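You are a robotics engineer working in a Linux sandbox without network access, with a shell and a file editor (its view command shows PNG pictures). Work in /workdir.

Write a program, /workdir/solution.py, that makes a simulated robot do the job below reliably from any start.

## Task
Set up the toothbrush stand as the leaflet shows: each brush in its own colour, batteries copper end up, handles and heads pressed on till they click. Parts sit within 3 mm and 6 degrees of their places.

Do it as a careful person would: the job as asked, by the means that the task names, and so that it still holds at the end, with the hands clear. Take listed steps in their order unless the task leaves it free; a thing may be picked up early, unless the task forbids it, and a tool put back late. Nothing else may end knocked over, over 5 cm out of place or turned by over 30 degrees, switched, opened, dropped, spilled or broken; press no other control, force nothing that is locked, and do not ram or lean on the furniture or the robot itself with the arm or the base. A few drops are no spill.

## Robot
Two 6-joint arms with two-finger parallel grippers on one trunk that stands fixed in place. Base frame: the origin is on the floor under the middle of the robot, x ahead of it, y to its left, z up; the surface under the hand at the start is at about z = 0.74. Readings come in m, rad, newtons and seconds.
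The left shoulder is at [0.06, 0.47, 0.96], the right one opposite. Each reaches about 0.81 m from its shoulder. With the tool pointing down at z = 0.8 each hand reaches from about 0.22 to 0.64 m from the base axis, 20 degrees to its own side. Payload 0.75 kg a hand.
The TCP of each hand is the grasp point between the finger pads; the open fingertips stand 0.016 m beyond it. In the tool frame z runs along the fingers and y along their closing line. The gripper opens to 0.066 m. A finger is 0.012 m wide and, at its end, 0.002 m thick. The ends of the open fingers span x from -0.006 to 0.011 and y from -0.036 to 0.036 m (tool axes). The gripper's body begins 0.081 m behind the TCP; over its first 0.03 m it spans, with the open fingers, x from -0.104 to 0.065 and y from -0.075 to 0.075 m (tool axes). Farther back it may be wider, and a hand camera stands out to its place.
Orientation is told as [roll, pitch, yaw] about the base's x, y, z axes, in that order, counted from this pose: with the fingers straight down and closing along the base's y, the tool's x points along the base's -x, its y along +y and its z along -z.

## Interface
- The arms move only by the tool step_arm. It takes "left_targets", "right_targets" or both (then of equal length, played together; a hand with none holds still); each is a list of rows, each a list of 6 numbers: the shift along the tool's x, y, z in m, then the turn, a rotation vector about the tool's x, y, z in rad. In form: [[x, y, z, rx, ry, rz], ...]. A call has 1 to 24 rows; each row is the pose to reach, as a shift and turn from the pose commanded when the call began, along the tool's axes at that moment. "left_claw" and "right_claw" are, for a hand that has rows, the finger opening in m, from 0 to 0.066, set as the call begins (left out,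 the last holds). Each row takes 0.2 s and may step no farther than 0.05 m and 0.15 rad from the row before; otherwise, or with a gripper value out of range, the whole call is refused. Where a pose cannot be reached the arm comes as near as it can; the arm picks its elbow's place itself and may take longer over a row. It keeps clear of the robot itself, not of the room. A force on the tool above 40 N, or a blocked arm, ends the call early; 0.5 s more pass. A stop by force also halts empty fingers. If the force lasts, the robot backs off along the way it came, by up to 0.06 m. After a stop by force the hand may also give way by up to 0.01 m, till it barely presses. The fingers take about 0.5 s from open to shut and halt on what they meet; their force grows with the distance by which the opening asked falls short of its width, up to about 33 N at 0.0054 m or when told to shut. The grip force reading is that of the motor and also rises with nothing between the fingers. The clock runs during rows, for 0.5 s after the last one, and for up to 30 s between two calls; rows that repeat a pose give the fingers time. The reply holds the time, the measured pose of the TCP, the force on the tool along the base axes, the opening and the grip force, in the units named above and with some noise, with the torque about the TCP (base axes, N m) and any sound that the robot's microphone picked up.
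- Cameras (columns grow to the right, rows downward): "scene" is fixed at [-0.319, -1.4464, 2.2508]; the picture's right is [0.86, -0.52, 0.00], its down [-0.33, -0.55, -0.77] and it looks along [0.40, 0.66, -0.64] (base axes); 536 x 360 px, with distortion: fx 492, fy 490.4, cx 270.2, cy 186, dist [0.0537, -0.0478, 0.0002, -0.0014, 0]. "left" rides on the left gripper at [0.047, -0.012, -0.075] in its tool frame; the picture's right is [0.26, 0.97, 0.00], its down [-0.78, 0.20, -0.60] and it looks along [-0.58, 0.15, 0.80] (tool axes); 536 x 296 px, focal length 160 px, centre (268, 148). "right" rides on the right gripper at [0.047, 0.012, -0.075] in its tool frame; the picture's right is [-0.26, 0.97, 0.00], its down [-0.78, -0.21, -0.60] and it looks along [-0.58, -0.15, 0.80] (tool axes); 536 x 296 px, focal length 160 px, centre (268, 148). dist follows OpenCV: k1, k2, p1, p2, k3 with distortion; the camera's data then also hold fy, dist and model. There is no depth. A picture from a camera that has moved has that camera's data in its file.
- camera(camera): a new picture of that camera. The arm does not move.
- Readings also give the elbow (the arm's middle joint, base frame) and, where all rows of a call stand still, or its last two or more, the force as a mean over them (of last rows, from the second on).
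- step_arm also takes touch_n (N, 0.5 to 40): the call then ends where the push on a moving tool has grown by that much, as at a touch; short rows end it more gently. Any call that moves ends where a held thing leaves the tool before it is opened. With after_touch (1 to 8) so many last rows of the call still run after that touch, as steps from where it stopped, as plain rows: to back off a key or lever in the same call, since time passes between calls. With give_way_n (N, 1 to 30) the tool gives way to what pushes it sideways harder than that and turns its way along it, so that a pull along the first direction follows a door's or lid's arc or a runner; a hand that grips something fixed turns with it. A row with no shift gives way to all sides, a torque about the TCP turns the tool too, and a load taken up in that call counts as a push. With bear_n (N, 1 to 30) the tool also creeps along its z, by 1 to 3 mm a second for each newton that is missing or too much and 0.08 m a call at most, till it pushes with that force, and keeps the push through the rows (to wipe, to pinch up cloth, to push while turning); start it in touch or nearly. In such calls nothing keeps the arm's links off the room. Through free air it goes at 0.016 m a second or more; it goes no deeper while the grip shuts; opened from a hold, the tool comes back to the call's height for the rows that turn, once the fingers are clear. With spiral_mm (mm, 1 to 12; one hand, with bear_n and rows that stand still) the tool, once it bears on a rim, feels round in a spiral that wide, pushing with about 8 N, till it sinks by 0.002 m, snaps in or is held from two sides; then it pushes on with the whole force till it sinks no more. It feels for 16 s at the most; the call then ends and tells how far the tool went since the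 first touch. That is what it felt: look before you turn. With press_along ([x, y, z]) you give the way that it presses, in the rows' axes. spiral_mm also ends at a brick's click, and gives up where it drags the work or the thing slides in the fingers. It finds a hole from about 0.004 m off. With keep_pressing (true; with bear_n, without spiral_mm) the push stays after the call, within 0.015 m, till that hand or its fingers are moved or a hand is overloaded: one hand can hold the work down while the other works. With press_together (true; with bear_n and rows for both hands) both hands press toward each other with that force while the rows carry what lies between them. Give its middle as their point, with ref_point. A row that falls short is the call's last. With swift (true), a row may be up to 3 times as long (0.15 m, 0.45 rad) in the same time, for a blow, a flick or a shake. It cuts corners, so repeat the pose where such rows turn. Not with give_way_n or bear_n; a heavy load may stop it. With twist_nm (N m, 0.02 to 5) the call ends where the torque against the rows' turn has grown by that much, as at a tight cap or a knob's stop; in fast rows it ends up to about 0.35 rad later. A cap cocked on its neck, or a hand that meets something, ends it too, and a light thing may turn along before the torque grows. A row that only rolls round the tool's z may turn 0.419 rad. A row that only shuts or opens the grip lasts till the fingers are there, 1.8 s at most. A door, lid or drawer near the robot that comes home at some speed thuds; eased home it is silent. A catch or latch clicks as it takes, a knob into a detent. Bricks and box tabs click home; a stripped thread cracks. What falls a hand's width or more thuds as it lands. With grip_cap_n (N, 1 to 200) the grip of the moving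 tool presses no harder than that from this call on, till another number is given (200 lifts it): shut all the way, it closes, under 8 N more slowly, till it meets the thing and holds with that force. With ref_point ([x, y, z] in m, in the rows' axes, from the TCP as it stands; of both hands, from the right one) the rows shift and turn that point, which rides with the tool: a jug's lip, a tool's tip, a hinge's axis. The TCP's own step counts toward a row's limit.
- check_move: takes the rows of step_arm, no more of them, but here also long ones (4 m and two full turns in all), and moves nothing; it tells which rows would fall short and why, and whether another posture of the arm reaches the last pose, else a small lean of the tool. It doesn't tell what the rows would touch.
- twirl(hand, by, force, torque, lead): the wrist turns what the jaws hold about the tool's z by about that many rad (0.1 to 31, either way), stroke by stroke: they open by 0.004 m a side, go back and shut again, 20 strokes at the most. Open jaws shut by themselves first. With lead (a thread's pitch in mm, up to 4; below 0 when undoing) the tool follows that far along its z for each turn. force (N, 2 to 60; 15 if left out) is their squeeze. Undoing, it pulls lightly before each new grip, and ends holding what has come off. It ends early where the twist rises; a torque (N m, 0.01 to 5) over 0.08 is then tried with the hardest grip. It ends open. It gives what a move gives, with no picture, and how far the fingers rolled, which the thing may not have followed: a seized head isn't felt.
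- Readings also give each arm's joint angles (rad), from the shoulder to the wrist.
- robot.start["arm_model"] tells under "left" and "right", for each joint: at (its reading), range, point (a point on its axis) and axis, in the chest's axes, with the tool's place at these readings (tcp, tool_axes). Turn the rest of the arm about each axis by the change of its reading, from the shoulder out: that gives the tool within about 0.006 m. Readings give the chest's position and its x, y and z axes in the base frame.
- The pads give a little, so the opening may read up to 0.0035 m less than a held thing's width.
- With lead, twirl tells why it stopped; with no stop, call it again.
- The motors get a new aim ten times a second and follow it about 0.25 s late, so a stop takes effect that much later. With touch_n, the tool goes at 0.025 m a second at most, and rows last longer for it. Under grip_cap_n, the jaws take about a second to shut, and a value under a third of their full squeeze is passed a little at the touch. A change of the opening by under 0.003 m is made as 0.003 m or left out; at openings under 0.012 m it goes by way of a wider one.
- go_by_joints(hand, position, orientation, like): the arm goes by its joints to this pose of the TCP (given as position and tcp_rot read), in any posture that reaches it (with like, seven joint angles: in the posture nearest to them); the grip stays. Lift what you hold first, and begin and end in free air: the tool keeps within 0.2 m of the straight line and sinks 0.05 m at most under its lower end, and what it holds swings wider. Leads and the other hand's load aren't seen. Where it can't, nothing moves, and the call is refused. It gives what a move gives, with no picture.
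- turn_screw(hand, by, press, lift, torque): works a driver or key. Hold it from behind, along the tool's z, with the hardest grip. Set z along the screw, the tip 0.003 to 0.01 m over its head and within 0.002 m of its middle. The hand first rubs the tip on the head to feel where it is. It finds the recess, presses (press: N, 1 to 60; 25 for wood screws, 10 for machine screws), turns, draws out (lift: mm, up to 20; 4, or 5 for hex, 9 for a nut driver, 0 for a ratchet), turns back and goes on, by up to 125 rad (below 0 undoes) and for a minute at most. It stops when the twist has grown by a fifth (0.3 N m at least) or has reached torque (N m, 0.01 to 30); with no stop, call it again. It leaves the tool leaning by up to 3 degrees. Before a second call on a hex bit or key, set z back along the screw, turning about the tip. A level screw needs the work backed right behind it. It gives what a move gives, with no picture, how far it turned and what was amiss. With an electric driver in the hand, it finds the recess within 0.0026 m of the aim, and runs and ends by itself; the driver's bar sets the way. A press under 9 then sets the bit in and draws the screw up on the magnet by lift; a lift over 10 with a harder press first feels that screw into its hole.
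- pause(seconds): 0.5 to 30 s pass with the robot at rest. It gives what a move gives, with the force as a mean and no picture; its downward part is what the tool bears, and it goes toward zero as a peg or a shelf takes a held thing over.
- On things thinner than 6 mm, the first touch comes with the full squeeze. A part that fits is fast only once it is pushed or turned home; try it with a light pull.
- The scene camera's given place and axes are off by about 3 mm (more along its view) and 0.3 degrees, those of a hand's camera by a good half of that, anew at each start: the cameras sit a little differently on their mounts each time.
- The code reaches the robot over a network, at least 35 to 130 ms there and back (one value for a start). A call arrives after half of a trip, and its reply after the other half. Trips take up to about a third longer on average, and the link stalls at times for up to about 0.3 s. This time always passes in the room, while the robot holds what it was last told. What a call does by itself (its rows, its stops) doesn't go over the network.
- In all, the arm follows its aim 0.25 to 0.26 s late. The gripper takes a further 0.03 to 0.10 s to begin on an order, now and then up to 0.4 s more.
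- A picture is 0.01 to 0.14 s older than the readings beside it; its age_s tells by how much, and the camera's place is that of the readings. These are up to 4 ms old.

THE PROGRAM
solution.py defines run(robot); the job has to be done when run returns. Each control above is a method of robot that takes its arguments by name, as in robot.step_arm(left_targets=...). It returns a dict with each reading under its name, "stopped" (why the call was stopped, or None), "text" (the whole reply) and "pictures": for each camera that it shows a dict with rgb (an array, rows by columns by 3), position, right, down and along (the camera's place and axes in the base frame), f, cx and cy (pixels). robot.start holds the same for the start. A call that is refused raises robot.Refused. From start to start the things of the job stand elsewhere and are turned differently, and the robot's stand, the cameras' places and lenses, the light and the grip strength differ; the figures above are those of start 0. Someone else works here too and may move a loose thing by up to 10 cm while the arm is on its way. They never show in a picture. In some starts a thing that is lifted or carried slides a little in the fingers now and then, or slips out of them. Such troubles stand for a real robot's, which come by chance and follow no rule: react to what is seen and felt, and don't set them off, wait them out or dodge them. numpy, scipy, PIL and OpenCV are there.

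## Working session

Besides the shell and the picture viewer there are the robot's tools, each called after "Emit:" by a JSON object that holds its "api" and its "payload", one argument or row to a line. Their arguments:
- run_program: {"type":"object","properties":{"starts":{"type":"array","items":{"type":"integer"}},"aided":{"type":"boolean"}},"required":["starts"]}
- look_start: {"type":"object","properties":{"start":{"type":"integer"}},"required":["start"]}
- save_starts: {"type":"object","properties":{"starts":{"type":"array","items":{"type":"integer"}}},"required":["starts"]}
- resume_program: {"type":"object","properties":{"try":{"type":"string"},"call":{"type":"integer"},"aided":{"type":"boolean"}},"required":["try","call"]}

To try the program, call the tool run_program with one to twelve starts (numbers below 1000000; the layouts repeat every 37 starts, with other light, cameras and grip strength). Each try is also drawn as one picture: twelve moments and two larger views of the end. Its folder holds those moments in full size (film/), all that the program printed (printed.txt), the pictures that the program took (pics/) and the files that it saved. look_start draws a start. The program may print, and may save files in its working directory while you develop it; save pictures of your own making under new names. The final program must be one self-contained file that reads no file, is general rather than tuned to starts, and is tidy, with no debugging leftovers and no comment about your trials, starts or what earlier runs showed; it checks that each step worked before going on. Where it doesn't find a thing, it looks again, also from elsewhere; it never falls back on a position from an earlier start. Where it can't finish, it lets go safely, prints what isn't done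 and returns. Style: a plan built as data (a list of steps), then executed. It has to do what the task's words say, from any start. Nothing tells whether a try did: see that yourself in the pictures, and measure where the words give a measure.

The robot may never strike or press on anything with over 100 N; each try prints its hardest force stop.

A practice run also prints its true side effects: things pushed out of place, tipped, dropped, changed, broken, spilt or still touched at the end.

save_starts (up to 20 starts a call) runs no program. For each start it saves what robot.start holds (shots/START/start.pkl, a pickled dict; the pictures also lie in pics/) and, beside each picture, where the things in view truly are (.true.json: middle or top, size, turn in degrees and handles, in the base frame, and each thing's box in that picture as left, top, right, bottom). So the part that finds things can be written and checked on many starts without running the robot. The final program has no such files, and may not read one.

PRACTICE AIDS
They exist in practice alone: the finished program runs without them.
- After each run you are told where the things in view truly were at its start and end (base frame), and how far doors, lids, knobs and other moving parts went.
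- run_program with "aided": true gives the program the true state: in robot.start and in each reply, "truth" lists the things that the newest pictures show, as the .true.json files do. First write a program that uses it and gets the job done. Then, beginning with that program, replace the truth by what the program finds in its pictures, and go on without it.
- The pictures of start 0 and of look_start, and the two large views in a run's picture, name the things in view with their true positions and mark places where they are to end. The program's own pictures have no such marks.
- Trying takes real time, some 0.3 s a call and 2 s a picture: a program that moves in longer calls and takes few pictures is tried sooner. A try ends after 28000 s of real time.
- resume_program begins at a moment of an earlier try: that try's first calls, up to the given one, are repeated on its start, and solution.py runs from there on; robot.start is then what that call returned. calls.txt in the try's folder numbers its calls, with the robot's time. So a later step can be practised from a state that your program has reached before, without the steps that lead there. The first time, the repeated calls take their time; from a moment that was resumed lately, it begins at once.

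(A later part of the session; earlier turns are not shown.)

```bash
cd /workdir; cat > x_base.py <<'E'
import numpy as np, time, pickle, cv2
from scipy.spatial.transform import Rotation as Rot
R0=np.diag([-1.,1,-1])
def rpy2R(r): return Rot.from_euler('xyz',r).as_matrix()@R0
def toolR(az,tilt,roll=0): return (Rot.from_euler('z',az,degrees=True)*Rot.from_euler('y',-tilt,degrees=True)).as_matrix()@R0@Rot.from_euler('z',roll,degrees=True).as_matrix()
class Arm:
    def __init__(s,robot,h):
        s.r=robot;s.h=h;s.last=robot.start
        s.p=np.array(robot.start[h+'_position']);s.R=rpy2R(robot.start[h+'_tcp_rot'])
    def meas(s): return np.array(s.last[s.h+'_position']),rpy2R(s.last[s.h+'_tcp_rot'])
    def move(s,p,R=None,step=0.03,rstep=0.12,**kw):
        R=s.R if R is None else R
        p=np.array(p,float)
        while True:
            d=s.R.T@(p-s.p); w=Rot.from_matrix(s.R.T@R).as_rotvec()
            n=max(1,int(np.ceil(max(np.linalg.norm(d)/step,np.linalg.norm(w)/rstep))))
            m=min(n,24)
            rows=[list(np.r_[d,w]*(i+1)/n) for i in range(m)]
            kw2={(s.h+'_claw' if k=='claw' else k):v for k,v in kw.items()}
            t=time.time()
            s.last=s.r.step_arm(**{s.h+'_targets':rows},**kw2)
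            s.p=s.p+s.R@d*m/n; s.R=s.R@Rot.from_rotvec(w*m/n).as_matrix()
            mp,mR=s.meas()
            print(s.h,'cmd',s.p.round(4),'err',((mp-s.p)*1e3).round(1),np.degrees(Rot.from_matrix(mR@s.R.T).as_rotvec()).round(1),'F',s.last[s.h+'_contact_force'],'stop',s.last['stopped'],'pics',list(s.last.get('pictures',{})),'%.1fs'%(time.time()-t),'t',s.last['time_s'])
            if m==n or s.last['stopped']: return s.last
E
cat x_base.py > solution.py; cat >> solution.py <<'E'
def run(robot):
    L=Arm(robot,'left');Rr=Arm(robot,'right')
    out=[]
    def shot(a):
        t=time.time(); r=robot.camera(camera=a.h); print('cam',time.time()-t, r.keys() if not out else '', r['text'] if not out else ''); out.append((a.h,dict(r)))
    Rr.move([0.3,-0.35,1.0],toolR(0,0)); print(Rr.last['text'])
    L.move([0.55,0.2,1.0],toolR(-10,40)); shot(L)
    L.move([0.68,0.15,0.96],toolR(-10,45)); shot(L)
    L.move([0.70,0.12,0.93],toolR(-10,50)); shot(L)
    L.move([0.68,0.05,0.93],toolR(-20,55)); shot(L)
    L.move([0.5,0.2,0.95],toolR(-20,20)); shot(L)
    L.move([0.52,0.12,0.83],toolR(-20,20)); shot(L)
    L.move([0.5,0.2,0.95],toolR(-20,20))
    L.move([0.55,0.38,0.86],toolR(0,20)); shot(L)
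    L.move([0.47,0.38,0.86],toolR(0,20)); shot(L)
    L.move([0.47,0.35,0.80],toolR(0,40)); shot(L)
    Rr.move([0.38,-0.28,0.88],toolR(0,20)); shot(Rr)
    Rr.move([0.39,-0.28,0.81],toolR(0,45)); shot(Rr)
    Rr.move([0.38,-0.28,0.92],toolR(0,20))
    Rr.move([0.50,-0.28,0.89],toolR(0,20)); shot(Rr)
    pickle.dump(out,open('log.pkl','wb'))
E
```

```text
(no output)
```

Emit:
{"api": "run_program", "payload": {
  "starts": [0],
  "aided": true
}}

```text
start 0: the program ran to its end; ended at 26 s after 27 calls; force stops 0; side effects: none; picture: runs/004_start0/film.png
truly, at the start (base frame, m): toothbrush stand middle [0.559, 0.062, 0.755], turned -107.0 degrees; sand timer middle [0.728, 0.313, 0.79], turned -92.0 degrees; mint toothpaste tube middle [0.64, -0.28, 0.81], turned -90.0 degrees; rinsing beaker middle [0.732, 0.428, 0.788], turned -92.0 degrees; battery cup middle [0.619, 0.346, 0.769], turned -92.0 degrees; battery cup middle [0.624, 0.474, 0.769], turned -92.0 degrees; battery cup middle [0.616, 0.282, 0.769], turned -92.0 degrees; toothbrush battery middle [0.529, 0.349, 0.773], turned -92.0 degrees; battery cup middle [0.621, 0.41, 0.769], turned -92.0 degrees; toothbrush battery middle [0.526, 0.285, 0.773], turned -92.0 degrees; brush handle middle [0.535, -0.248, 0.8], turned -90.0 degrees; brush head middle [0.428, -0.376, 0.785], turned -90.0 degrees; brush handle middle [0.535, -0.376, 0.8], turned -90.0 degrees; brush head middle [0.428, -0.312, 0.785], turned -90.0 degrees; brush handle middle [0.535, -0.184, 0.8], turned -90.0 degrees; brush head middle [0.428, -0.248, 0.785], turned -90.0 degrees
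truly, at the end (base frame, m): toothbrush stand middle [0.559, 0.062, 0.755], turned -107.0 degrees; sand timer middle [0.728, 0.313, 0.79], turned -92.0 degrees; mint toothpaste tube middle [0.64, -0.28, 0.81], turned -90.0 degrees; rinsing beaker middle [0.732, 0.428, 0.788], turned -92.0 degrees; battery cup middle [0.619, 0.346, 0.769], turned -92.0 degrees; toothbrush battery middle [0.534, 0.477, 0.773], turned -92.0 degrees; battery cup middle [0.624, 0.474, 0.769], turned -92.0 degrees; toothbrush battery middle [0.531, 0.413, 0.773], turned -92.0 degrees; battery cup middle [0.616, 0.282, 0.769], turned -92.0 degrees; toothbrush battery middle [0.529, 0.349, 0.773], turned -92.0 degrees; battery cup middle [0.621, 0.41, 0.769], turned -92.0 degrees; toothbrush battery middle [0.526, 0.285, 0.773], turned -92.0 degrees; brush handle middle [0.535, -0.248, 0.8], turned -90.0 degrees; brush head middle [0.428, -0.376, 0.785], turned -90.0 degrees; brush handle middle [0.535, -0.376, 0.8], turned -90.0 degrees; brush head middle [0.428, -0.312, 0.785], turned -90.0 degrees
337, 0.002, 1.621, 0.887]
left_elbow: [0.134, 0.3801, 1.243]
right_position: [0.3036, -0.3478, 0.9997]
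right_tcp_rot: [0.007, 0.003, 0.003]
right_contact_force: [8.5, 5.4, 1.1]
right_torque: [0.04, -0.28, 0.02]
right_finger_gap: 0.066
right_grasp_force: 0.0
right_joint angles: [0.459, -0.262, 0.0, 2.053, 0.009, 1.351, 0.452]
right_elbow: [0.0421, -0.479, 1.265]
right joints allow a turn about the tool's z of: [2.618, -3.491]
chest position: [0.0001, 0.0, 0.96]
chest axes: [[1.0, 0.0, 0.0], [0.0, 1.0, 0.0], [0.0, 0.0, 1.0]]
left cmd [0.55 0.2  1.  ] err [-1.2 -2.   7.5] [-0.6  0.1 -0. ] F [1.3, -1.2, 4.6] stop None pics [] 0.9s t 4.8
cam 0.8184406757354736 dict_keys(['stopped', 'text', 'taken', 'truth', 'pictures']) taken
left cmd [0.68 0.15 0.96] err [-1.  -2.3  1.8] [-0.4  0.6 -0.4] F [-18.6, 11.5, -2.8] stop None pics [] 0.7s t 6.4
cam 0.5568203926086426  
left cmd [0.7  0.12 0.93] err [-0.3  1.6 -1.7] [-0.   0.9  0.3] F [-18.8, 12.8, 0.4] stop None pics [] 0.4s t 7.5
cam 0.27793216705322266  
left cmd [0.68 0.05 0.93] err [-0.5  1.5 -0.9] [0.  0.5 0.4] F [-17.3, 14.2, 1.0] stop None pics [] 0.5s t 8.7
cam 0.3629627227783203  
left cmd [0.5  0.2  0.95] err [  1.6  -2.6 -11.7] [0.3 0.9 0. ] F [11.6, -8.3, -1.5] stop None pics [] 0.9s t 10.9
cam 0.40884828567504883  
left cmd [0.52 0.12 0.83] err [-2.   2.6  3.6] [-0.1  0.8 -0.1] F [-10.7, 9.3, 2.7] stop None pics [] 0.7s t 12.6
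cam 0.5232374668121338  
left cmd [0.5  0.2  0.95] err [  0.3  -2.2 -12.1] [ 0.3  1.2 -0.2] F [11.6, -8.8, -0.8] stop None pics [] 0.7s t 14.3
left cmd [0.55 0.38 0.86] err [ 0.2 -5.9  4.9] [-0.9 -0.3 -0.2] F [2.5, -0.3, 4.4] stop None pics [] 0.9s t 16.2
cam 0.4685654640197754  
left cmd [0.47 0.38 0.86] err [ 0.1 -0.2 -9. ] [-0.5  1.4  0. ] F [11.3, -2.1, -3.1] stop None pics [] 0.5s t 17.5
cam 0.3368995189666748  
left cmd [0.47 0.35 0.8 ] err [ 4.4  5.9 22.6] [-0.9  4.8  0.3] F [0.6, -0.1, 1.2] stop None pics [] 0.6s t 19.0
cam 0.5026416778564453  
right cmd [ 0.38 -0.28  0.88] err [2.9 2.2 8.5] [ 1.1 -0.6 -0.4] F [1.3, 0.4, 5.9] stop None pics [] 0.7s t 20.9
cam 0.3589639663696289  
right cmd [ 0.39 -0.28  0.81] err [4.  3.1 5.9] [ 1.2 -0.6 -0.4] F [2.5, 1.3, 5.1] stop None pics [] 0.6s t 22.4
cam 0.3388638496398926  
right cmd [ 0.38 -0.28  0.92] err [-4.5 -1.  -9.9] [-0.8  0.4  0.3] F [0.1, 0.8, -7.1] stop None pics [] 0.6s t 23.9
right cmd [ 0.5  -0.28  0.89] err [-3.   0.6  3.3] [ 0.4 -0.5  0.1] F [-10.5, -5.0, -0.8] stop None pics [] 0.6s t 25.7
cam 0.47675085067749023
```

```bash
cd /workdir; ls runs/004_start0 runs/004_start0/pics; cat runs/004_start0/calls.txt | head -5; P=runs/004_start0/pics; python3 - <<'E'
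import pickle,cv2,numpy as np
L=pickle.load(open('/workdir/runs/004_start0/log.pkl','rb'))
ims=[cv2.resize(r['pictures'][h]['rgb'][::-1,::-1,::-1],None,fx=1.5,fy=1.5,interpolation=cv2.INTER_CUBIC) for h,r in L]
for k in range(2):
    x=ims[6*k:6*k+6]
    cv2.imwrite(f'/workdir/v/a{k}.png',np.vstack([np.hstack(x[i:i+2]) for i in (0,2,4)]))
E
```

```text
runs/004_start0:
calls.txt
film
film.png
log.pkl
pics
printed.txt
solution.py

runs/004_start0/pics:
000_left.json
000_left.png
000_right.json
000_right.png
000_scene.json
000_scene.png
003_left.json
003_left.png
006_left.json
006_left.png
008_left.json
008_left.png
010_left.json
010_left.png
012_left.json
012_left.png
015_left.json
015_left.png
018_left.json
018_left.png
020_left.json
020_left.png
023_left.json
023_left.png
025_right.json
025_right.png
027_right.json
027_right.png
031_right.json
031_right.png
1 2.4 s step_arm
2 4.8 s step_arm
3 4.8 s camera
4 6.4 s step_arm
5 6.5 s camera
```

View /workdir/v/a0.png

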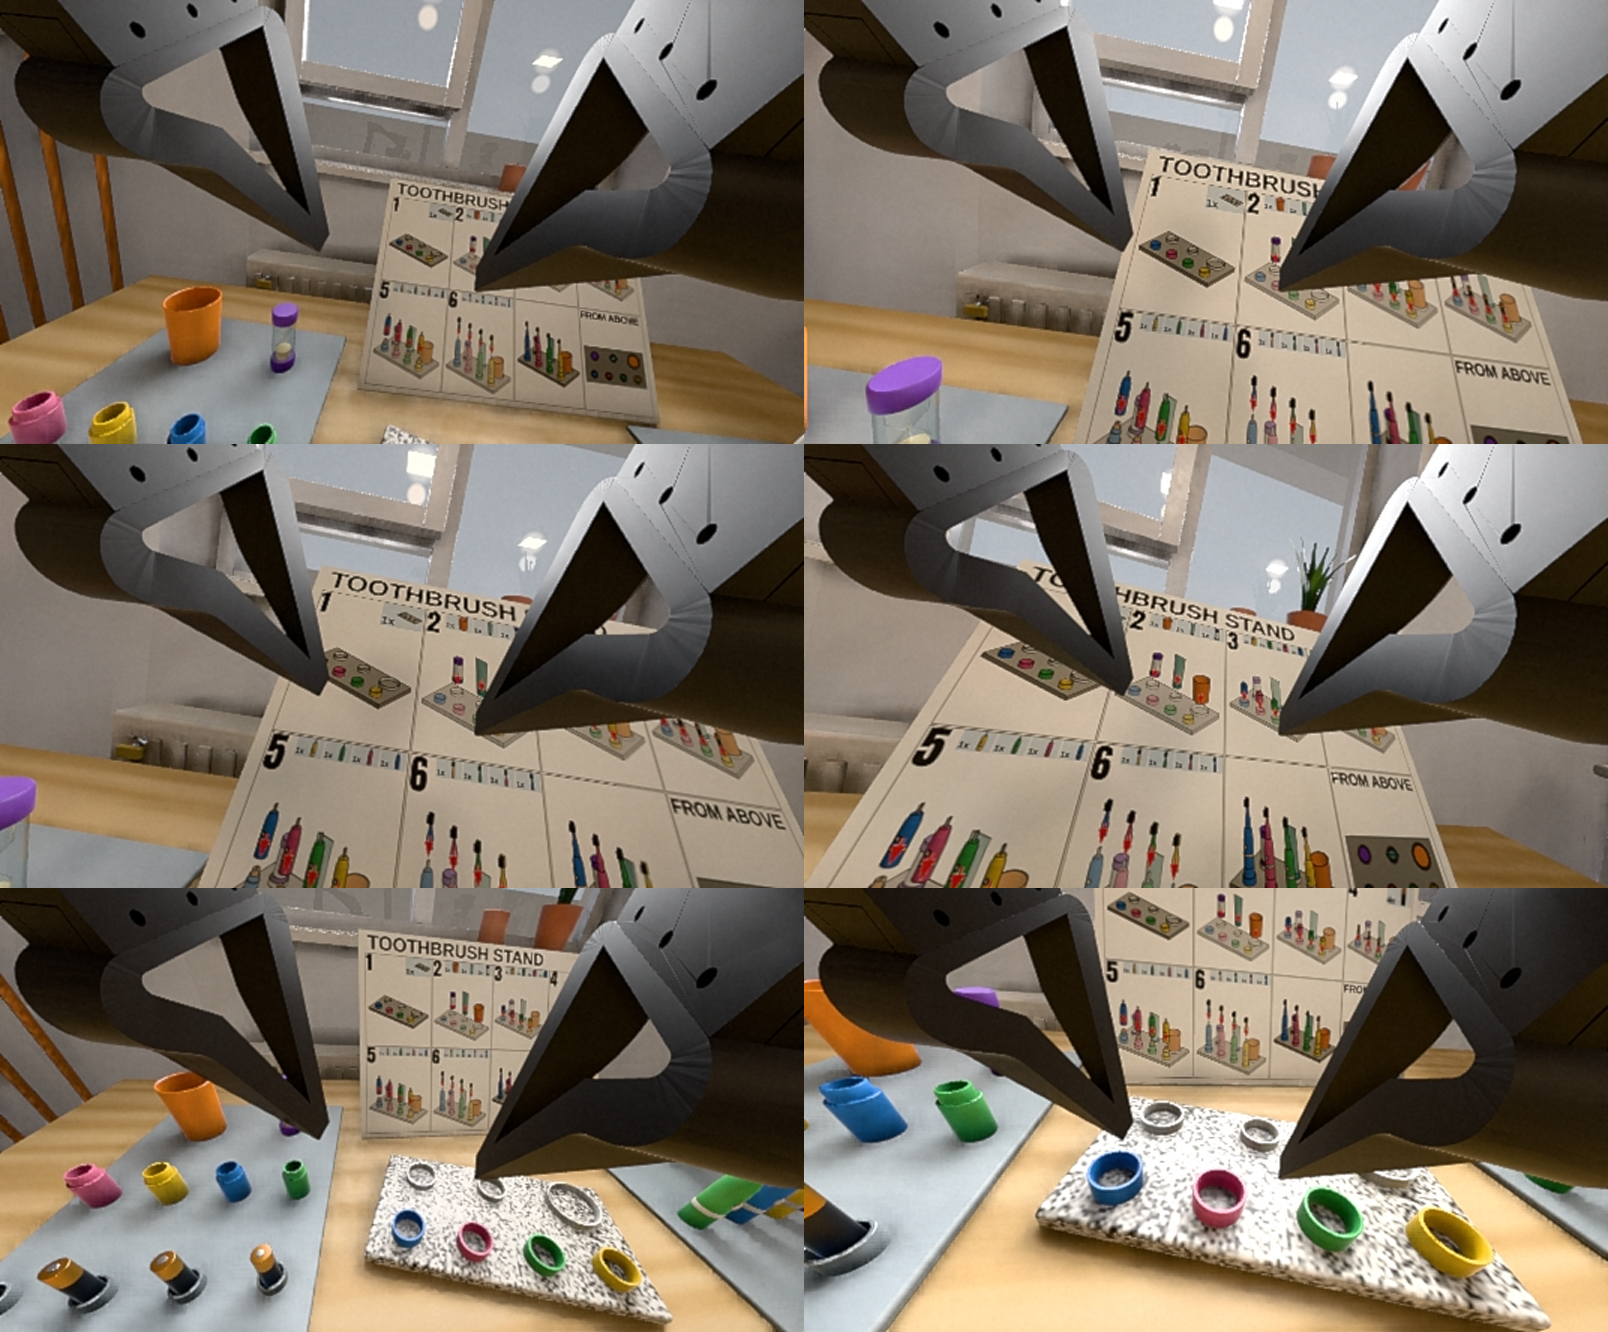

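View /workdir/v/a1.png

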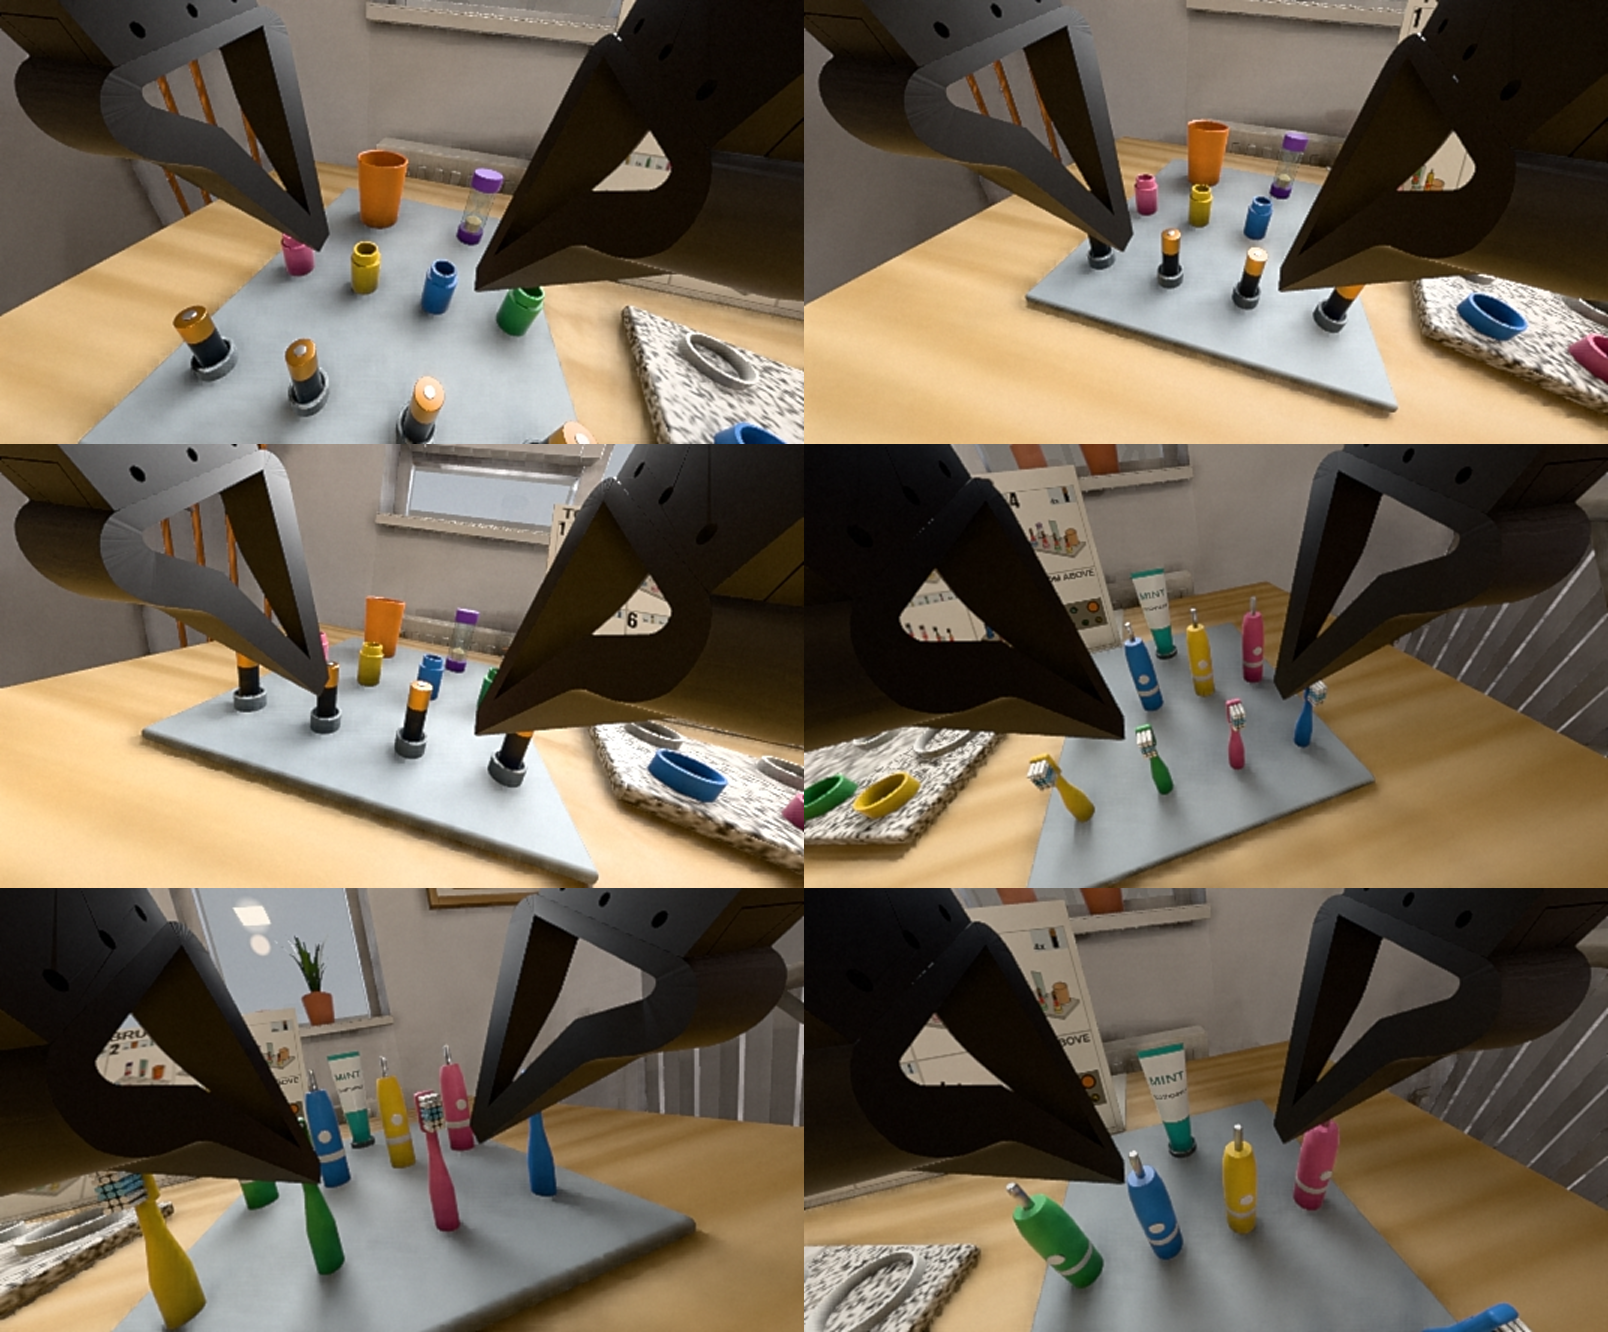

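```bash
cd /workdir; python3 - <<'E'
import pickle,cv2,numpy as np
def ray(p,u,v):
    K=np.array([[p['f'],0,p['cx']],[0,p.get('fy',p['f']),p['cy']],[0,0,1]])
    x,y=cv2.undistortPoints(np.array([[[u,v]]],float),K,np.array(p.get('dist',np.zeros(5))))[0,0]
    return p['right']*x+p['down']*y+p['along']
def at(p,u,v,ax,z):
    d=ray(p,u,v); return p['position']+d*(z-p['position'][ax])/d[ax]
p=pickle.load(open('shots/1/start.pkl','rb'))['pictures']['scene']
a=at(p,545/3,527/3,2,.74);b=at(p,953/3,288/3,2,.74);print(a,b)
print(at(p,360/3,216/3,1,a[1]))
p=pickle.load(open('shots/9/start.pkl','rb'))['pictures']['scene']
a=at(p,733-536,854-720,2,.74);b=at(p,917-536,850-720,2,.74);print(a,b)
print(at(p,716-536,727-720,1,a[1]),at(p,937-536,723-720,1,b[1]))
E
```

```text
[0.71653748 0.21047984 0.74      ] [ 0.71454248 -0.20798092  0.74      ]
[0.88948714 0.21047984 0.97617076]
[0.69973644 0.21349042 0.74      ] [ 0.70318748 -0.21870895  0.74      ]
[0.86432781 0.21349042 0.99017129] [ 0.8763599  -0.21870895  0.97656597]
```

```bash
cd /workdir; cat x_base.py > solution.py; cat >> solution.py <<'E'
def run(robot):
    L=Arm(robot,'left');Rr=Arm(robot,'right')
    out=[]
    def shot(a):
        r=dict(robot.camera(camera=a.h)); r['state']=dict(a.last); out.append((a.h,r))
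    Rr.move([0.3,-0.35,1.0],toolR(0,0))
    L.move([0.55,0.2,1.0],toolR(-10,40))
    L.move([0.70,0.15,0.86],toolR(-20,50)); shot(L)
    L.move([0.70,0.06,0.86],toolR(-30,58)); shot(L)
    L.move([0.66,0.0,0.86],toolR(-30,58)); shot(L)
    L.move([0.72,0.08,0.96],toolR(-25,68)); shot(L)
    L.move([0.4,0.35,1.0],toolR(0,20))
    Rr.move([0.55,-0.2,1.05],toolR(10,40))
    Rr.move([0.70,-0.12,0.95],toolR(15,50)); shot(Rr)
    Rr.move([0.70,-0.12,0.86],toolR(20,50)); shot(Rr)
    Rr.move([0.70,-0.06,0.86],toolR(30,58)); shot(Rr)
    Rr.move([0.72,-0.08,0.96],toolR(25,68)); shot(Rr)
    pickle.dump(out,open('log.pkl','wb'))
E
```

```text
(no output)
```

Emit:
{"api": "run_program", "payload": {
  "starts": [9],
  "aided": true
}}

```text
start 9: the program ran to its end; ended at 23 s after 20 calls; force stops 0; side effects: none; picture: runs/005_start9/film.png
truly, at the start (base frame, m): toothbrush stand middle [0.577, 0.004, 0.755], turned -90.0 degrees; sand timer middle [0.7, 0.332, 0.79], turned -91.0 degrees; mint toothpaste tube middle [0.631, -0.287, 0.81], turned -92.0 degrees; rinsing beaker middle [0.701, 0.447, 0.788], turned -91.0 degrees; battery cup middle [0.59, 0.362, 0.769], turned -91.0 degrees; toothbrush battery middle [0.502, 0.491, 0.773], turned -91.0 degrees; battery cup middle [0.592, 0.49, 0.769], turned -91.0 degrees; toothbrush battery middle [0.501, 0.427, 0.773], turned -91.0 degrees; battery cup middle [0.589, 0.298, 0.769], turned -91.0 degrees; toothbrush battery middle [0.5, 0.363, 0.773], turned -91.0 degrees; battery cup middle [0.591, 0.426, 0.769], turned -91.0 degrees; toothbrush battery middle [0.499, 0.299, 0.773], turned -91.0 degrees; brush handle middle [0.527, -0.252, 0.8], turned -92.0 degrees; brush head middle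 [0.416, -0.377, 0.785], turned -92.0 degrees; brush handle middle [0.523, -0.38, 0.8], turned -92.0 degrees; brush head middle [0.418, -0.313, 0.785], turned -92.0 degrees
truly, at the end (base frame, m): toothbrush stand middle [0.577, 0.004, 0.755], turned -90.0 degrees; sand timer middle [0.7, 0.332, 0.79], turned -91.0 degrees; mint toothpaste tube middle [0.631, -0.287, 0.81], turned -92.0 degrees; rinsing beaker middle [0.701, 0.447, 0.788], turned -91.0 degrees; battery cup middle [0.59, 0.362, 0.769], turned -91.0 degrees; battery cup middle [0.592, 0.49, 0.769], turned -91.0 degrees; toothbrush battery middle [0.501, 0.427, 0.773], turned -91.0 degrees; battery cup middle [0.589, 0.298, 0.769], turned -91.0 degrees; toothbrush battery middle [0.5, 0.363, 0.773], turned -91.0 degrees; battery cup middle [0.591, 0.426, 0.769], turned -91.0 degrees; toothbrush battery middle [0.499, 0.299, 0.773], turned -91.0 degrees; brush handle middle [0.523, -0.38, 0.8], turned -92.0 degrees; brush head middle [0.418, -0.313, 0.785], turned -92.0 degrees; brush handle middle [0.529, -0.188, 0.8], turned -92.0 degrees; brush head middle [0.42, -0.249, 0.785], turned -92.0 degrees; brush handle middle [0.525, -0.316, 0.8], turned -92.0 degrees
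right cmd [ 0.3  -0.35  1.  ] err [ 2.1  2.3 -2. ] [0.1 0.6 0.3] F [7.9, 4.4, 2.9] stop None pics [] 0.9s t 2.1
left cmd [0.55 0.2  1.  ] err [-3.9 -0.4  3. ] [-0.3  0.4  0.2] F [-5.5, 3.5, 1.1] stop None pics [] 0.8s t 4.2
left cmd [0.7  0.15 0.86] err [-1.8 -1.1  1.6] [0.1 0.6 0.1] F [-12.4, 7.3, 2.4] stop None pics [] 0.9s t 6.6
left cmd [0.7  0.06 0.86] err [0.6 2.  0. ] [0.2 0.6 0.3] F [-17.6, 12.7, 2.5] stop None pics [] 0.5s t 7.8
left cmd [ 0.66 -0.    0.86] err [0.5 0.6 1.2] [-0.1  0.3  0. ] F [-14.7, 16.5, 2.9] stop None pics [] 0.4s t 9.0
left cmd [0.72 0.08 0.96] err [ -2.4  -0.3 -36.1] [ 1.7  2.7 -0.1] F [2.9, -4.2, -5.8] stop None pics [] 0.5s t 10.7
left cmd [0.4  0.35 1.  ] err [ 2.6 -2.6 -3.3] [-0.2  0.4 -0.2] F [9.7, -5.5, 0.6] stop None pics [] 1.3s t 14.3
right cmd [ 0.55 -0.2   1.05] err [-3.7 -3.2  0.5] [-0.   0.8 -0.1] F [-9.4, -7.2, -2.9] stop None pics [] 1.2s t 16.8
right cmd [ 0.7  -0.12  0.95] err [-2.3  2.2  1.5] [0.3 0.4 0.2] F [-19.4, -12.7, -1.2] stop None pics [] 0.9s t 18.8
right cmd [ 0.7  -0.12  0.86] err [0.4 3.6 6.5] [0.6 0.1 0.1] F [3.2, 3.0, 3.4] stop None pics [] 0.4s t 20.0
right cmd [ 0.7  -0.06  0.86] err [-0.3 -0.3 -0.4] [ 0.2  0.8 -0.4] F [-15.1, -10.5, 3.4] stop None pics [] 0.5s t 21.4
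right cmd [ 0.72 -0.08  0.96] err [ -1.3   2.2 -32.8] [-1.   2.6  0.1] F [13.1, 11.2, -3.8] stop None pics [] 0.6s t 22.9
```

```bash
cd /workdir; python3 - <<'E'
import pickle,cv2,numpy as np
L=pickle.load(open('/workdir/runs/005_start9/log.pkl','rb'))
ims=[cv2.resize(r['pictures'][h]['rgb'][::-1,::-1,::-1][100:,100:436],None,fx=2.4,fy=2.4,interpolation=cv2.INTER_CUBIC) for h,r in L]
x=[ims[i] for i in (0,1,2,3,5,6)]
cv2.imwrite(f'/workdir/v/a0.png',np.vstack([np.hstack(x[i:i+2]) for i in (0,2,4)]))
E
```

```text
(no output)
```

View /workdir/v/a0.png

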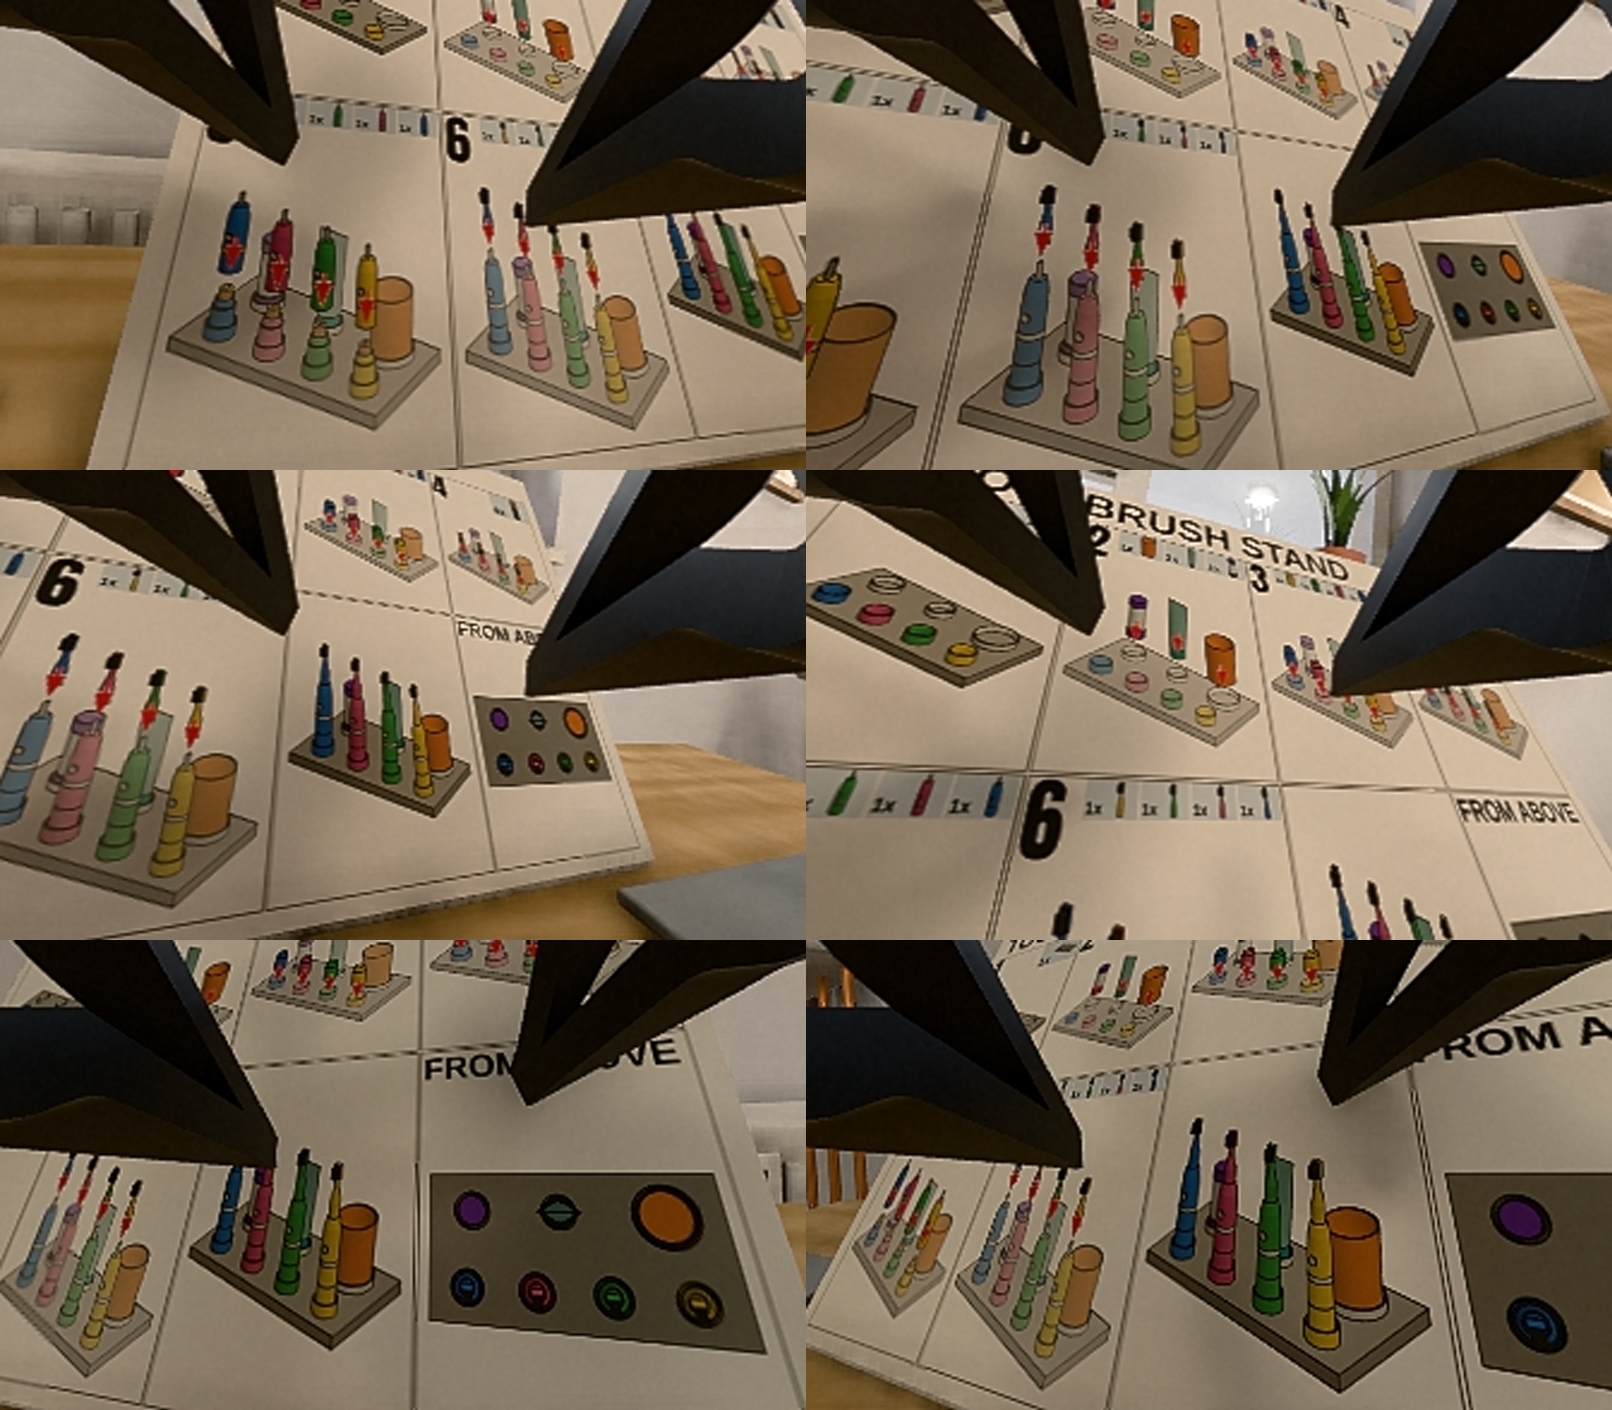

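View /workdir/runs/005_start9/film.png

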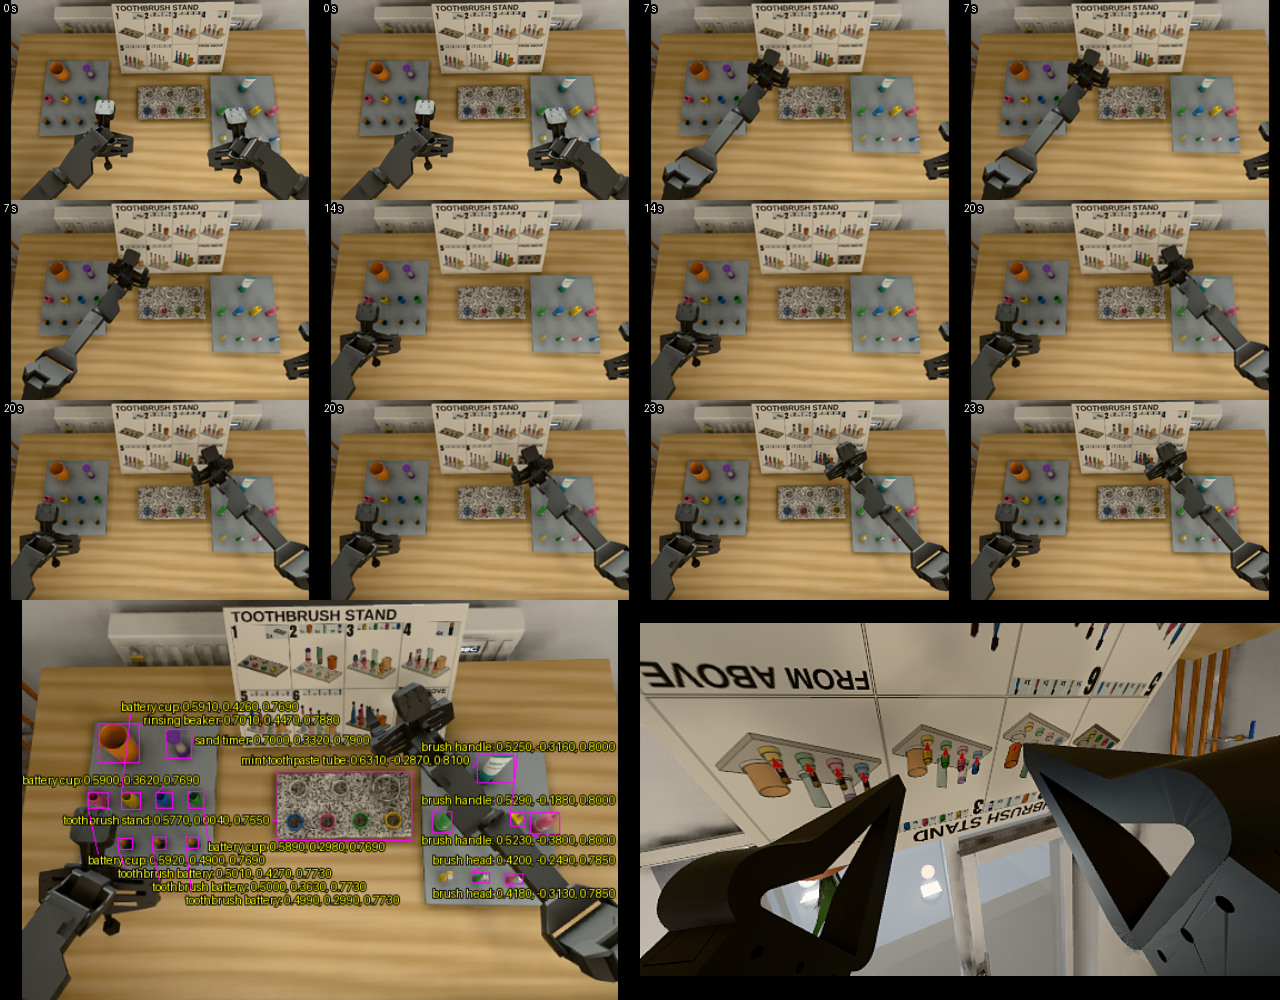

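```bash
cd /workdir; cat x_base.py > solution.py; cat >> solution.py <<'E'
def run(robot):
    L=Arm(robot,'left');Rr=Arm(robot,'right')
    out=[]
    def shot(a):
        r=dict(robot.camera(camera=a.h)); r['state']=dict(a.last); out.append((a.h,r))
        print([ (t['centre'],t['yaw']) for t in r['truth'] if 'stand' in t['name']] if isinstance(r['truth'],list) else [(t['centre'],t['yaw']) for t in r['truth']['things'] if 'stand' in t['name']])
    Rr.move([0.3,-0.35,1.0],toolR(0,0))
    L.move([0.55,0.19,0.9],toolR(-30,25),claw=0.0); shot(L)
    L.move([0.56,0.18,0.80]); shot(L)
    L.move([0.56,0.18,0.765],step=0.01); shot(L)
    for y in np.arange(0.16,0.03,-0.02):
        L.move([0.56,y,0.765],step=0.005); shot(L)
    L.move([0.55,0.1,0.9]); shot(L)
    pickle.dump(out,open('log.pkl','wb'))
E
```

```text
(no output)
```

Emit:
{"api": "run_program", "payload": {
  "starts": [9],
  "aided": true
}}

```text
start 9: the program ran to its end; ended at 19 s after 23 calls; force stops 0; side effects: none; picture: runs/006_start9/film.png
truly, at the start (base frame, m): toothbrush stand middle [0.577, 0.004, 0.755], turned -90.0 degrees; sand timer middle [0.7, 0.332, 0.79], turned -91.0 degrees; mint toothpaste tube middle [0.631, -0.287, 0.81], turned -92.0 degrees; rinsing beaker middle [0.701, 0.447, 0.788], turned -91.0 degrees; battery cup middle [0.59, 0.362, 0.769], turned -91.0 degrees; toothbrush battery middle [0.502, 0.491, 0.773], turned -91.0 degrees; battery cup middle [0.592, 0.49, 0.769], turned -91.0 degrees; toothbrush battery middle [0.501, 0.427, 0.773], turned -91.0 degrees; battery cup middle [0.589, 0.298, 0.769], turned -91.0 degrees; toothbrush battery middle [0.5, 0.363, 0.773], turned -91.0 degrees; battery cup middle [0.591, 0.426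, 0.769], turned -91.0 degrees; toothbrush battery middle [0.499, 0.299, 0.773], turned -91.0 degrees; brush handle middle [0.527, -0.252, 0.8], turned -92.0 degrees; brush head middle [0.416, -0.377, 0.785], turned -92.0 degrees; brush handle middle [0.523, -0.38, 0.8], turned -92.0 degrees; brush head middle [0.418, -0.313, 0.785], turned -92.0 degrees
truly, at the end (base frame, m): toothbrush stand middle [0.58, -0.081, 0.755], turned -92.0 degrees; sand timer middle [0.7, 0.332, 0.79], turned -91.0 degrees; mint toothpaste tube middle [0.627, -0.349, 0.81], turned -92.0 degrees; rinsing beaker middle [0.701, 0.447, 0.788], turned -91.0 degrees; battery cup middle [0.59, 0.362, 0.769], turned -91.0 degrees; toothbrush battery middle [0.502, 0.491, 0.773], turned -91.0 degrees; battery cup middle [0.592, 0.49, 0.769], turned -91.0 degrees; toothbrush battery middle [0.501, 0.427, 0.773], turned -91.0 degrees; battery cup middle [0.589, 0.298, 0.769], turned -91.0 degrees; toothbrush battery middle [0.5, 0.363, 0.773], turned -91.0 degrees; battery cup middle [0.591, 0.426, 0.769], turned -91.0 degrees; toothbrush battery middle [0.499, 0.299, 0.773], turned -91.0 degrees; brush handle middle [0.524, -0.312, 0.8], turned -93.0 degrees; brush head middle [0.41, -0.435, 0.785], turned -93.0 degrees; brush handle middle [0.517, -0.44, 0.8], turned -93.0 degrees; brush head middle [0.414, -0.371, 0.785], turned -93.0 degrees
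right cmd [ 0.3  -0.35  1.  ] err [ 1.8  1.3 -2.4] [-0.1  0.6  0.1] F [8.1, 4.8, 2.9] stop None pics [] 1.1s t 2.3
left cmd [0.55 0.19 0.9 ] err [-4.5  0.   2. ] [ 0.3  0.5 -0. ] F [-10.3, 5.9, 0.4] stop None pics [] 1.1s t 4.4
[([0.577, 0.004, 0.755], -90.0)]
left cmd [0.56 0.18 0.8 ] err [-0.5  1.7  4.9] [ 0.1  0.4 -0. ] F [-6.3, 5.3, 2.6] stop None pics [] 0.7s t 5.9
[([0.577, 0.004, 0.755], -90.0)]
left cmd [0.56  0.18  0.765] err [0.4 0.9 4.1] [0.1 0.3 0. ] F [-5.6, 4.2, 3.9] stop None pics [] 0.5s t 7.3
[([0.577, 0.004, 0.755], -90.0)]
left cmd [0.56  0.16  0.765] err [0.6 0.7 3.7] [-0.   0.   0.1] F [-11.9, 8.1, 3.0] stop None pics [] 0.6s t 8.7
[([0.577, 0.004, 0.755], -90.0)]
left cmd [0.56  0.14  0.765] err [ 4.  11.6  1.5] [0.6 0.3 0.8] F [-14.5, 15.4, 5.6] stop None pics [] 0.7s t 10.1
[([0.577, 0.003, 0.755], -90.0)]
left cmd [0.56  0.12  0.765] err [ 9.9 17.7  1.7] [0.8 0.1 1.4] F [-11.2, 17.3, 4.5] stop None pics [] 1.0s t 11.6
[([0.579, -0.011, 0.755], -91.0)]
left cmd [0.56  0.1   0.765] err [13.2 22.7  1.6] [1.  0.1 1.8] F [-14.2, 21.1, 7.5] stop None pics [] 1.4s t 13.0
[([0.58, -0.025, 0.755], -91.0)]
left cmd [0.56  0.08  0.765] err [15.8 25.5  1.4] [1.3 0.1 2. ] F [-12.2, 22.2, 4.8] stop None pics [] 1.9s t 14.4
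[([0.58, -0.043, 0.756], -92.0)]
left cmd [0.56  0.06  0.765] err [17.4 26.2  1.5] [ 1.3 -0.1  2.2] F [-13.0, 24.1, 6.3] stop None pics [] 2.1s t 15.8
[([0.58, -0.061, 0.756], -92.0)]
left cmd [0.56  0.04  0.765] err [19.  26.5  1.1] [ 1.4 -0.1  2.2] F [-12.2, 22.7, 2.2] stop None pics [] 1.9s t 17.3
[([0.581, -0.08, 0.755], -93.0)]
left cmd [0.55 0.1  0.9 ] err [ -0.1  -2.9 -19. ] [ 1.1  1.1 -0. ] F [13.1, -12.3, -2.0] stop None pics [] 1.6s t 18.9
[([0.58, -0.081, 0.755], -92.0)]
```

```bash
cd /workdir; cat > topview.py <<'E'
import pickle,cv2,numpy as np,sys
def proj(p,X):
    d=X-p['position']; x=d@p['right']; y=d@p['down']; z=d@p['along']; x=x/z;y=y/z
    if 'dist' in p:
        k1,k2,p1,p2,k3=p['dist']; r=x*x+y*y; g=1+k1*r+k2*r*r+k3*r**3
        x,y=x*g+2*p1*x*y+p2*(r+2*x*x), y*g+p1*(r+2*y*y)+2*p2*x*y
    return p['cx']+p['f']*x, p['cy']+p.get('fy',p['f'])*y
def top(p,z=0.745,res=0.0016):
    xs=np.arange(0.9,0.1,-res); ys=np.arange(0.65,-0.55,-res)
    X=np.stack(np.broadcast_arrays(xs[:,None],ys[None,:],z),-1)
    u,v=proj(p,X); im=cv2.remap(p['rgb'][...,::-1].copy(),u.astype('f4'),v.astype('f4'),cv2.INTER_CUBIC)
    for x in np.arange(0.2,0.9,0.1): 
        r=int((0.9-x)/res); cv2.line(im,(0,r),(2000,r),(255,255,0),1); cv2.putText(im,'%.1f'%x,(0,r-2),0,0.4,(0,255,255))
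    for y in np.arange(-0.4,0.7,0.2):
        c=int((0.65-y)/res); cv2.line(im,(c,0),(c,2000),(255,255,0),1); cv2.putText(im,'%.1f'%y,(c,10),0,0.4,(0,255,255))
    return im
if __name__=='__main__':
    ims=[top(pickle.load(open(f'shots/{s}/start.pkl','rb'))['pictures']['scene']) for s in sys.argv[1:]]
    cv2.imwrite('v/a.png',np.vstack([np.hstack(ims[i:i+2]) for i in range(0,len(ims),2)]))
E
python3 topview.py 8 19 30 5
```

```text
(no output)
```

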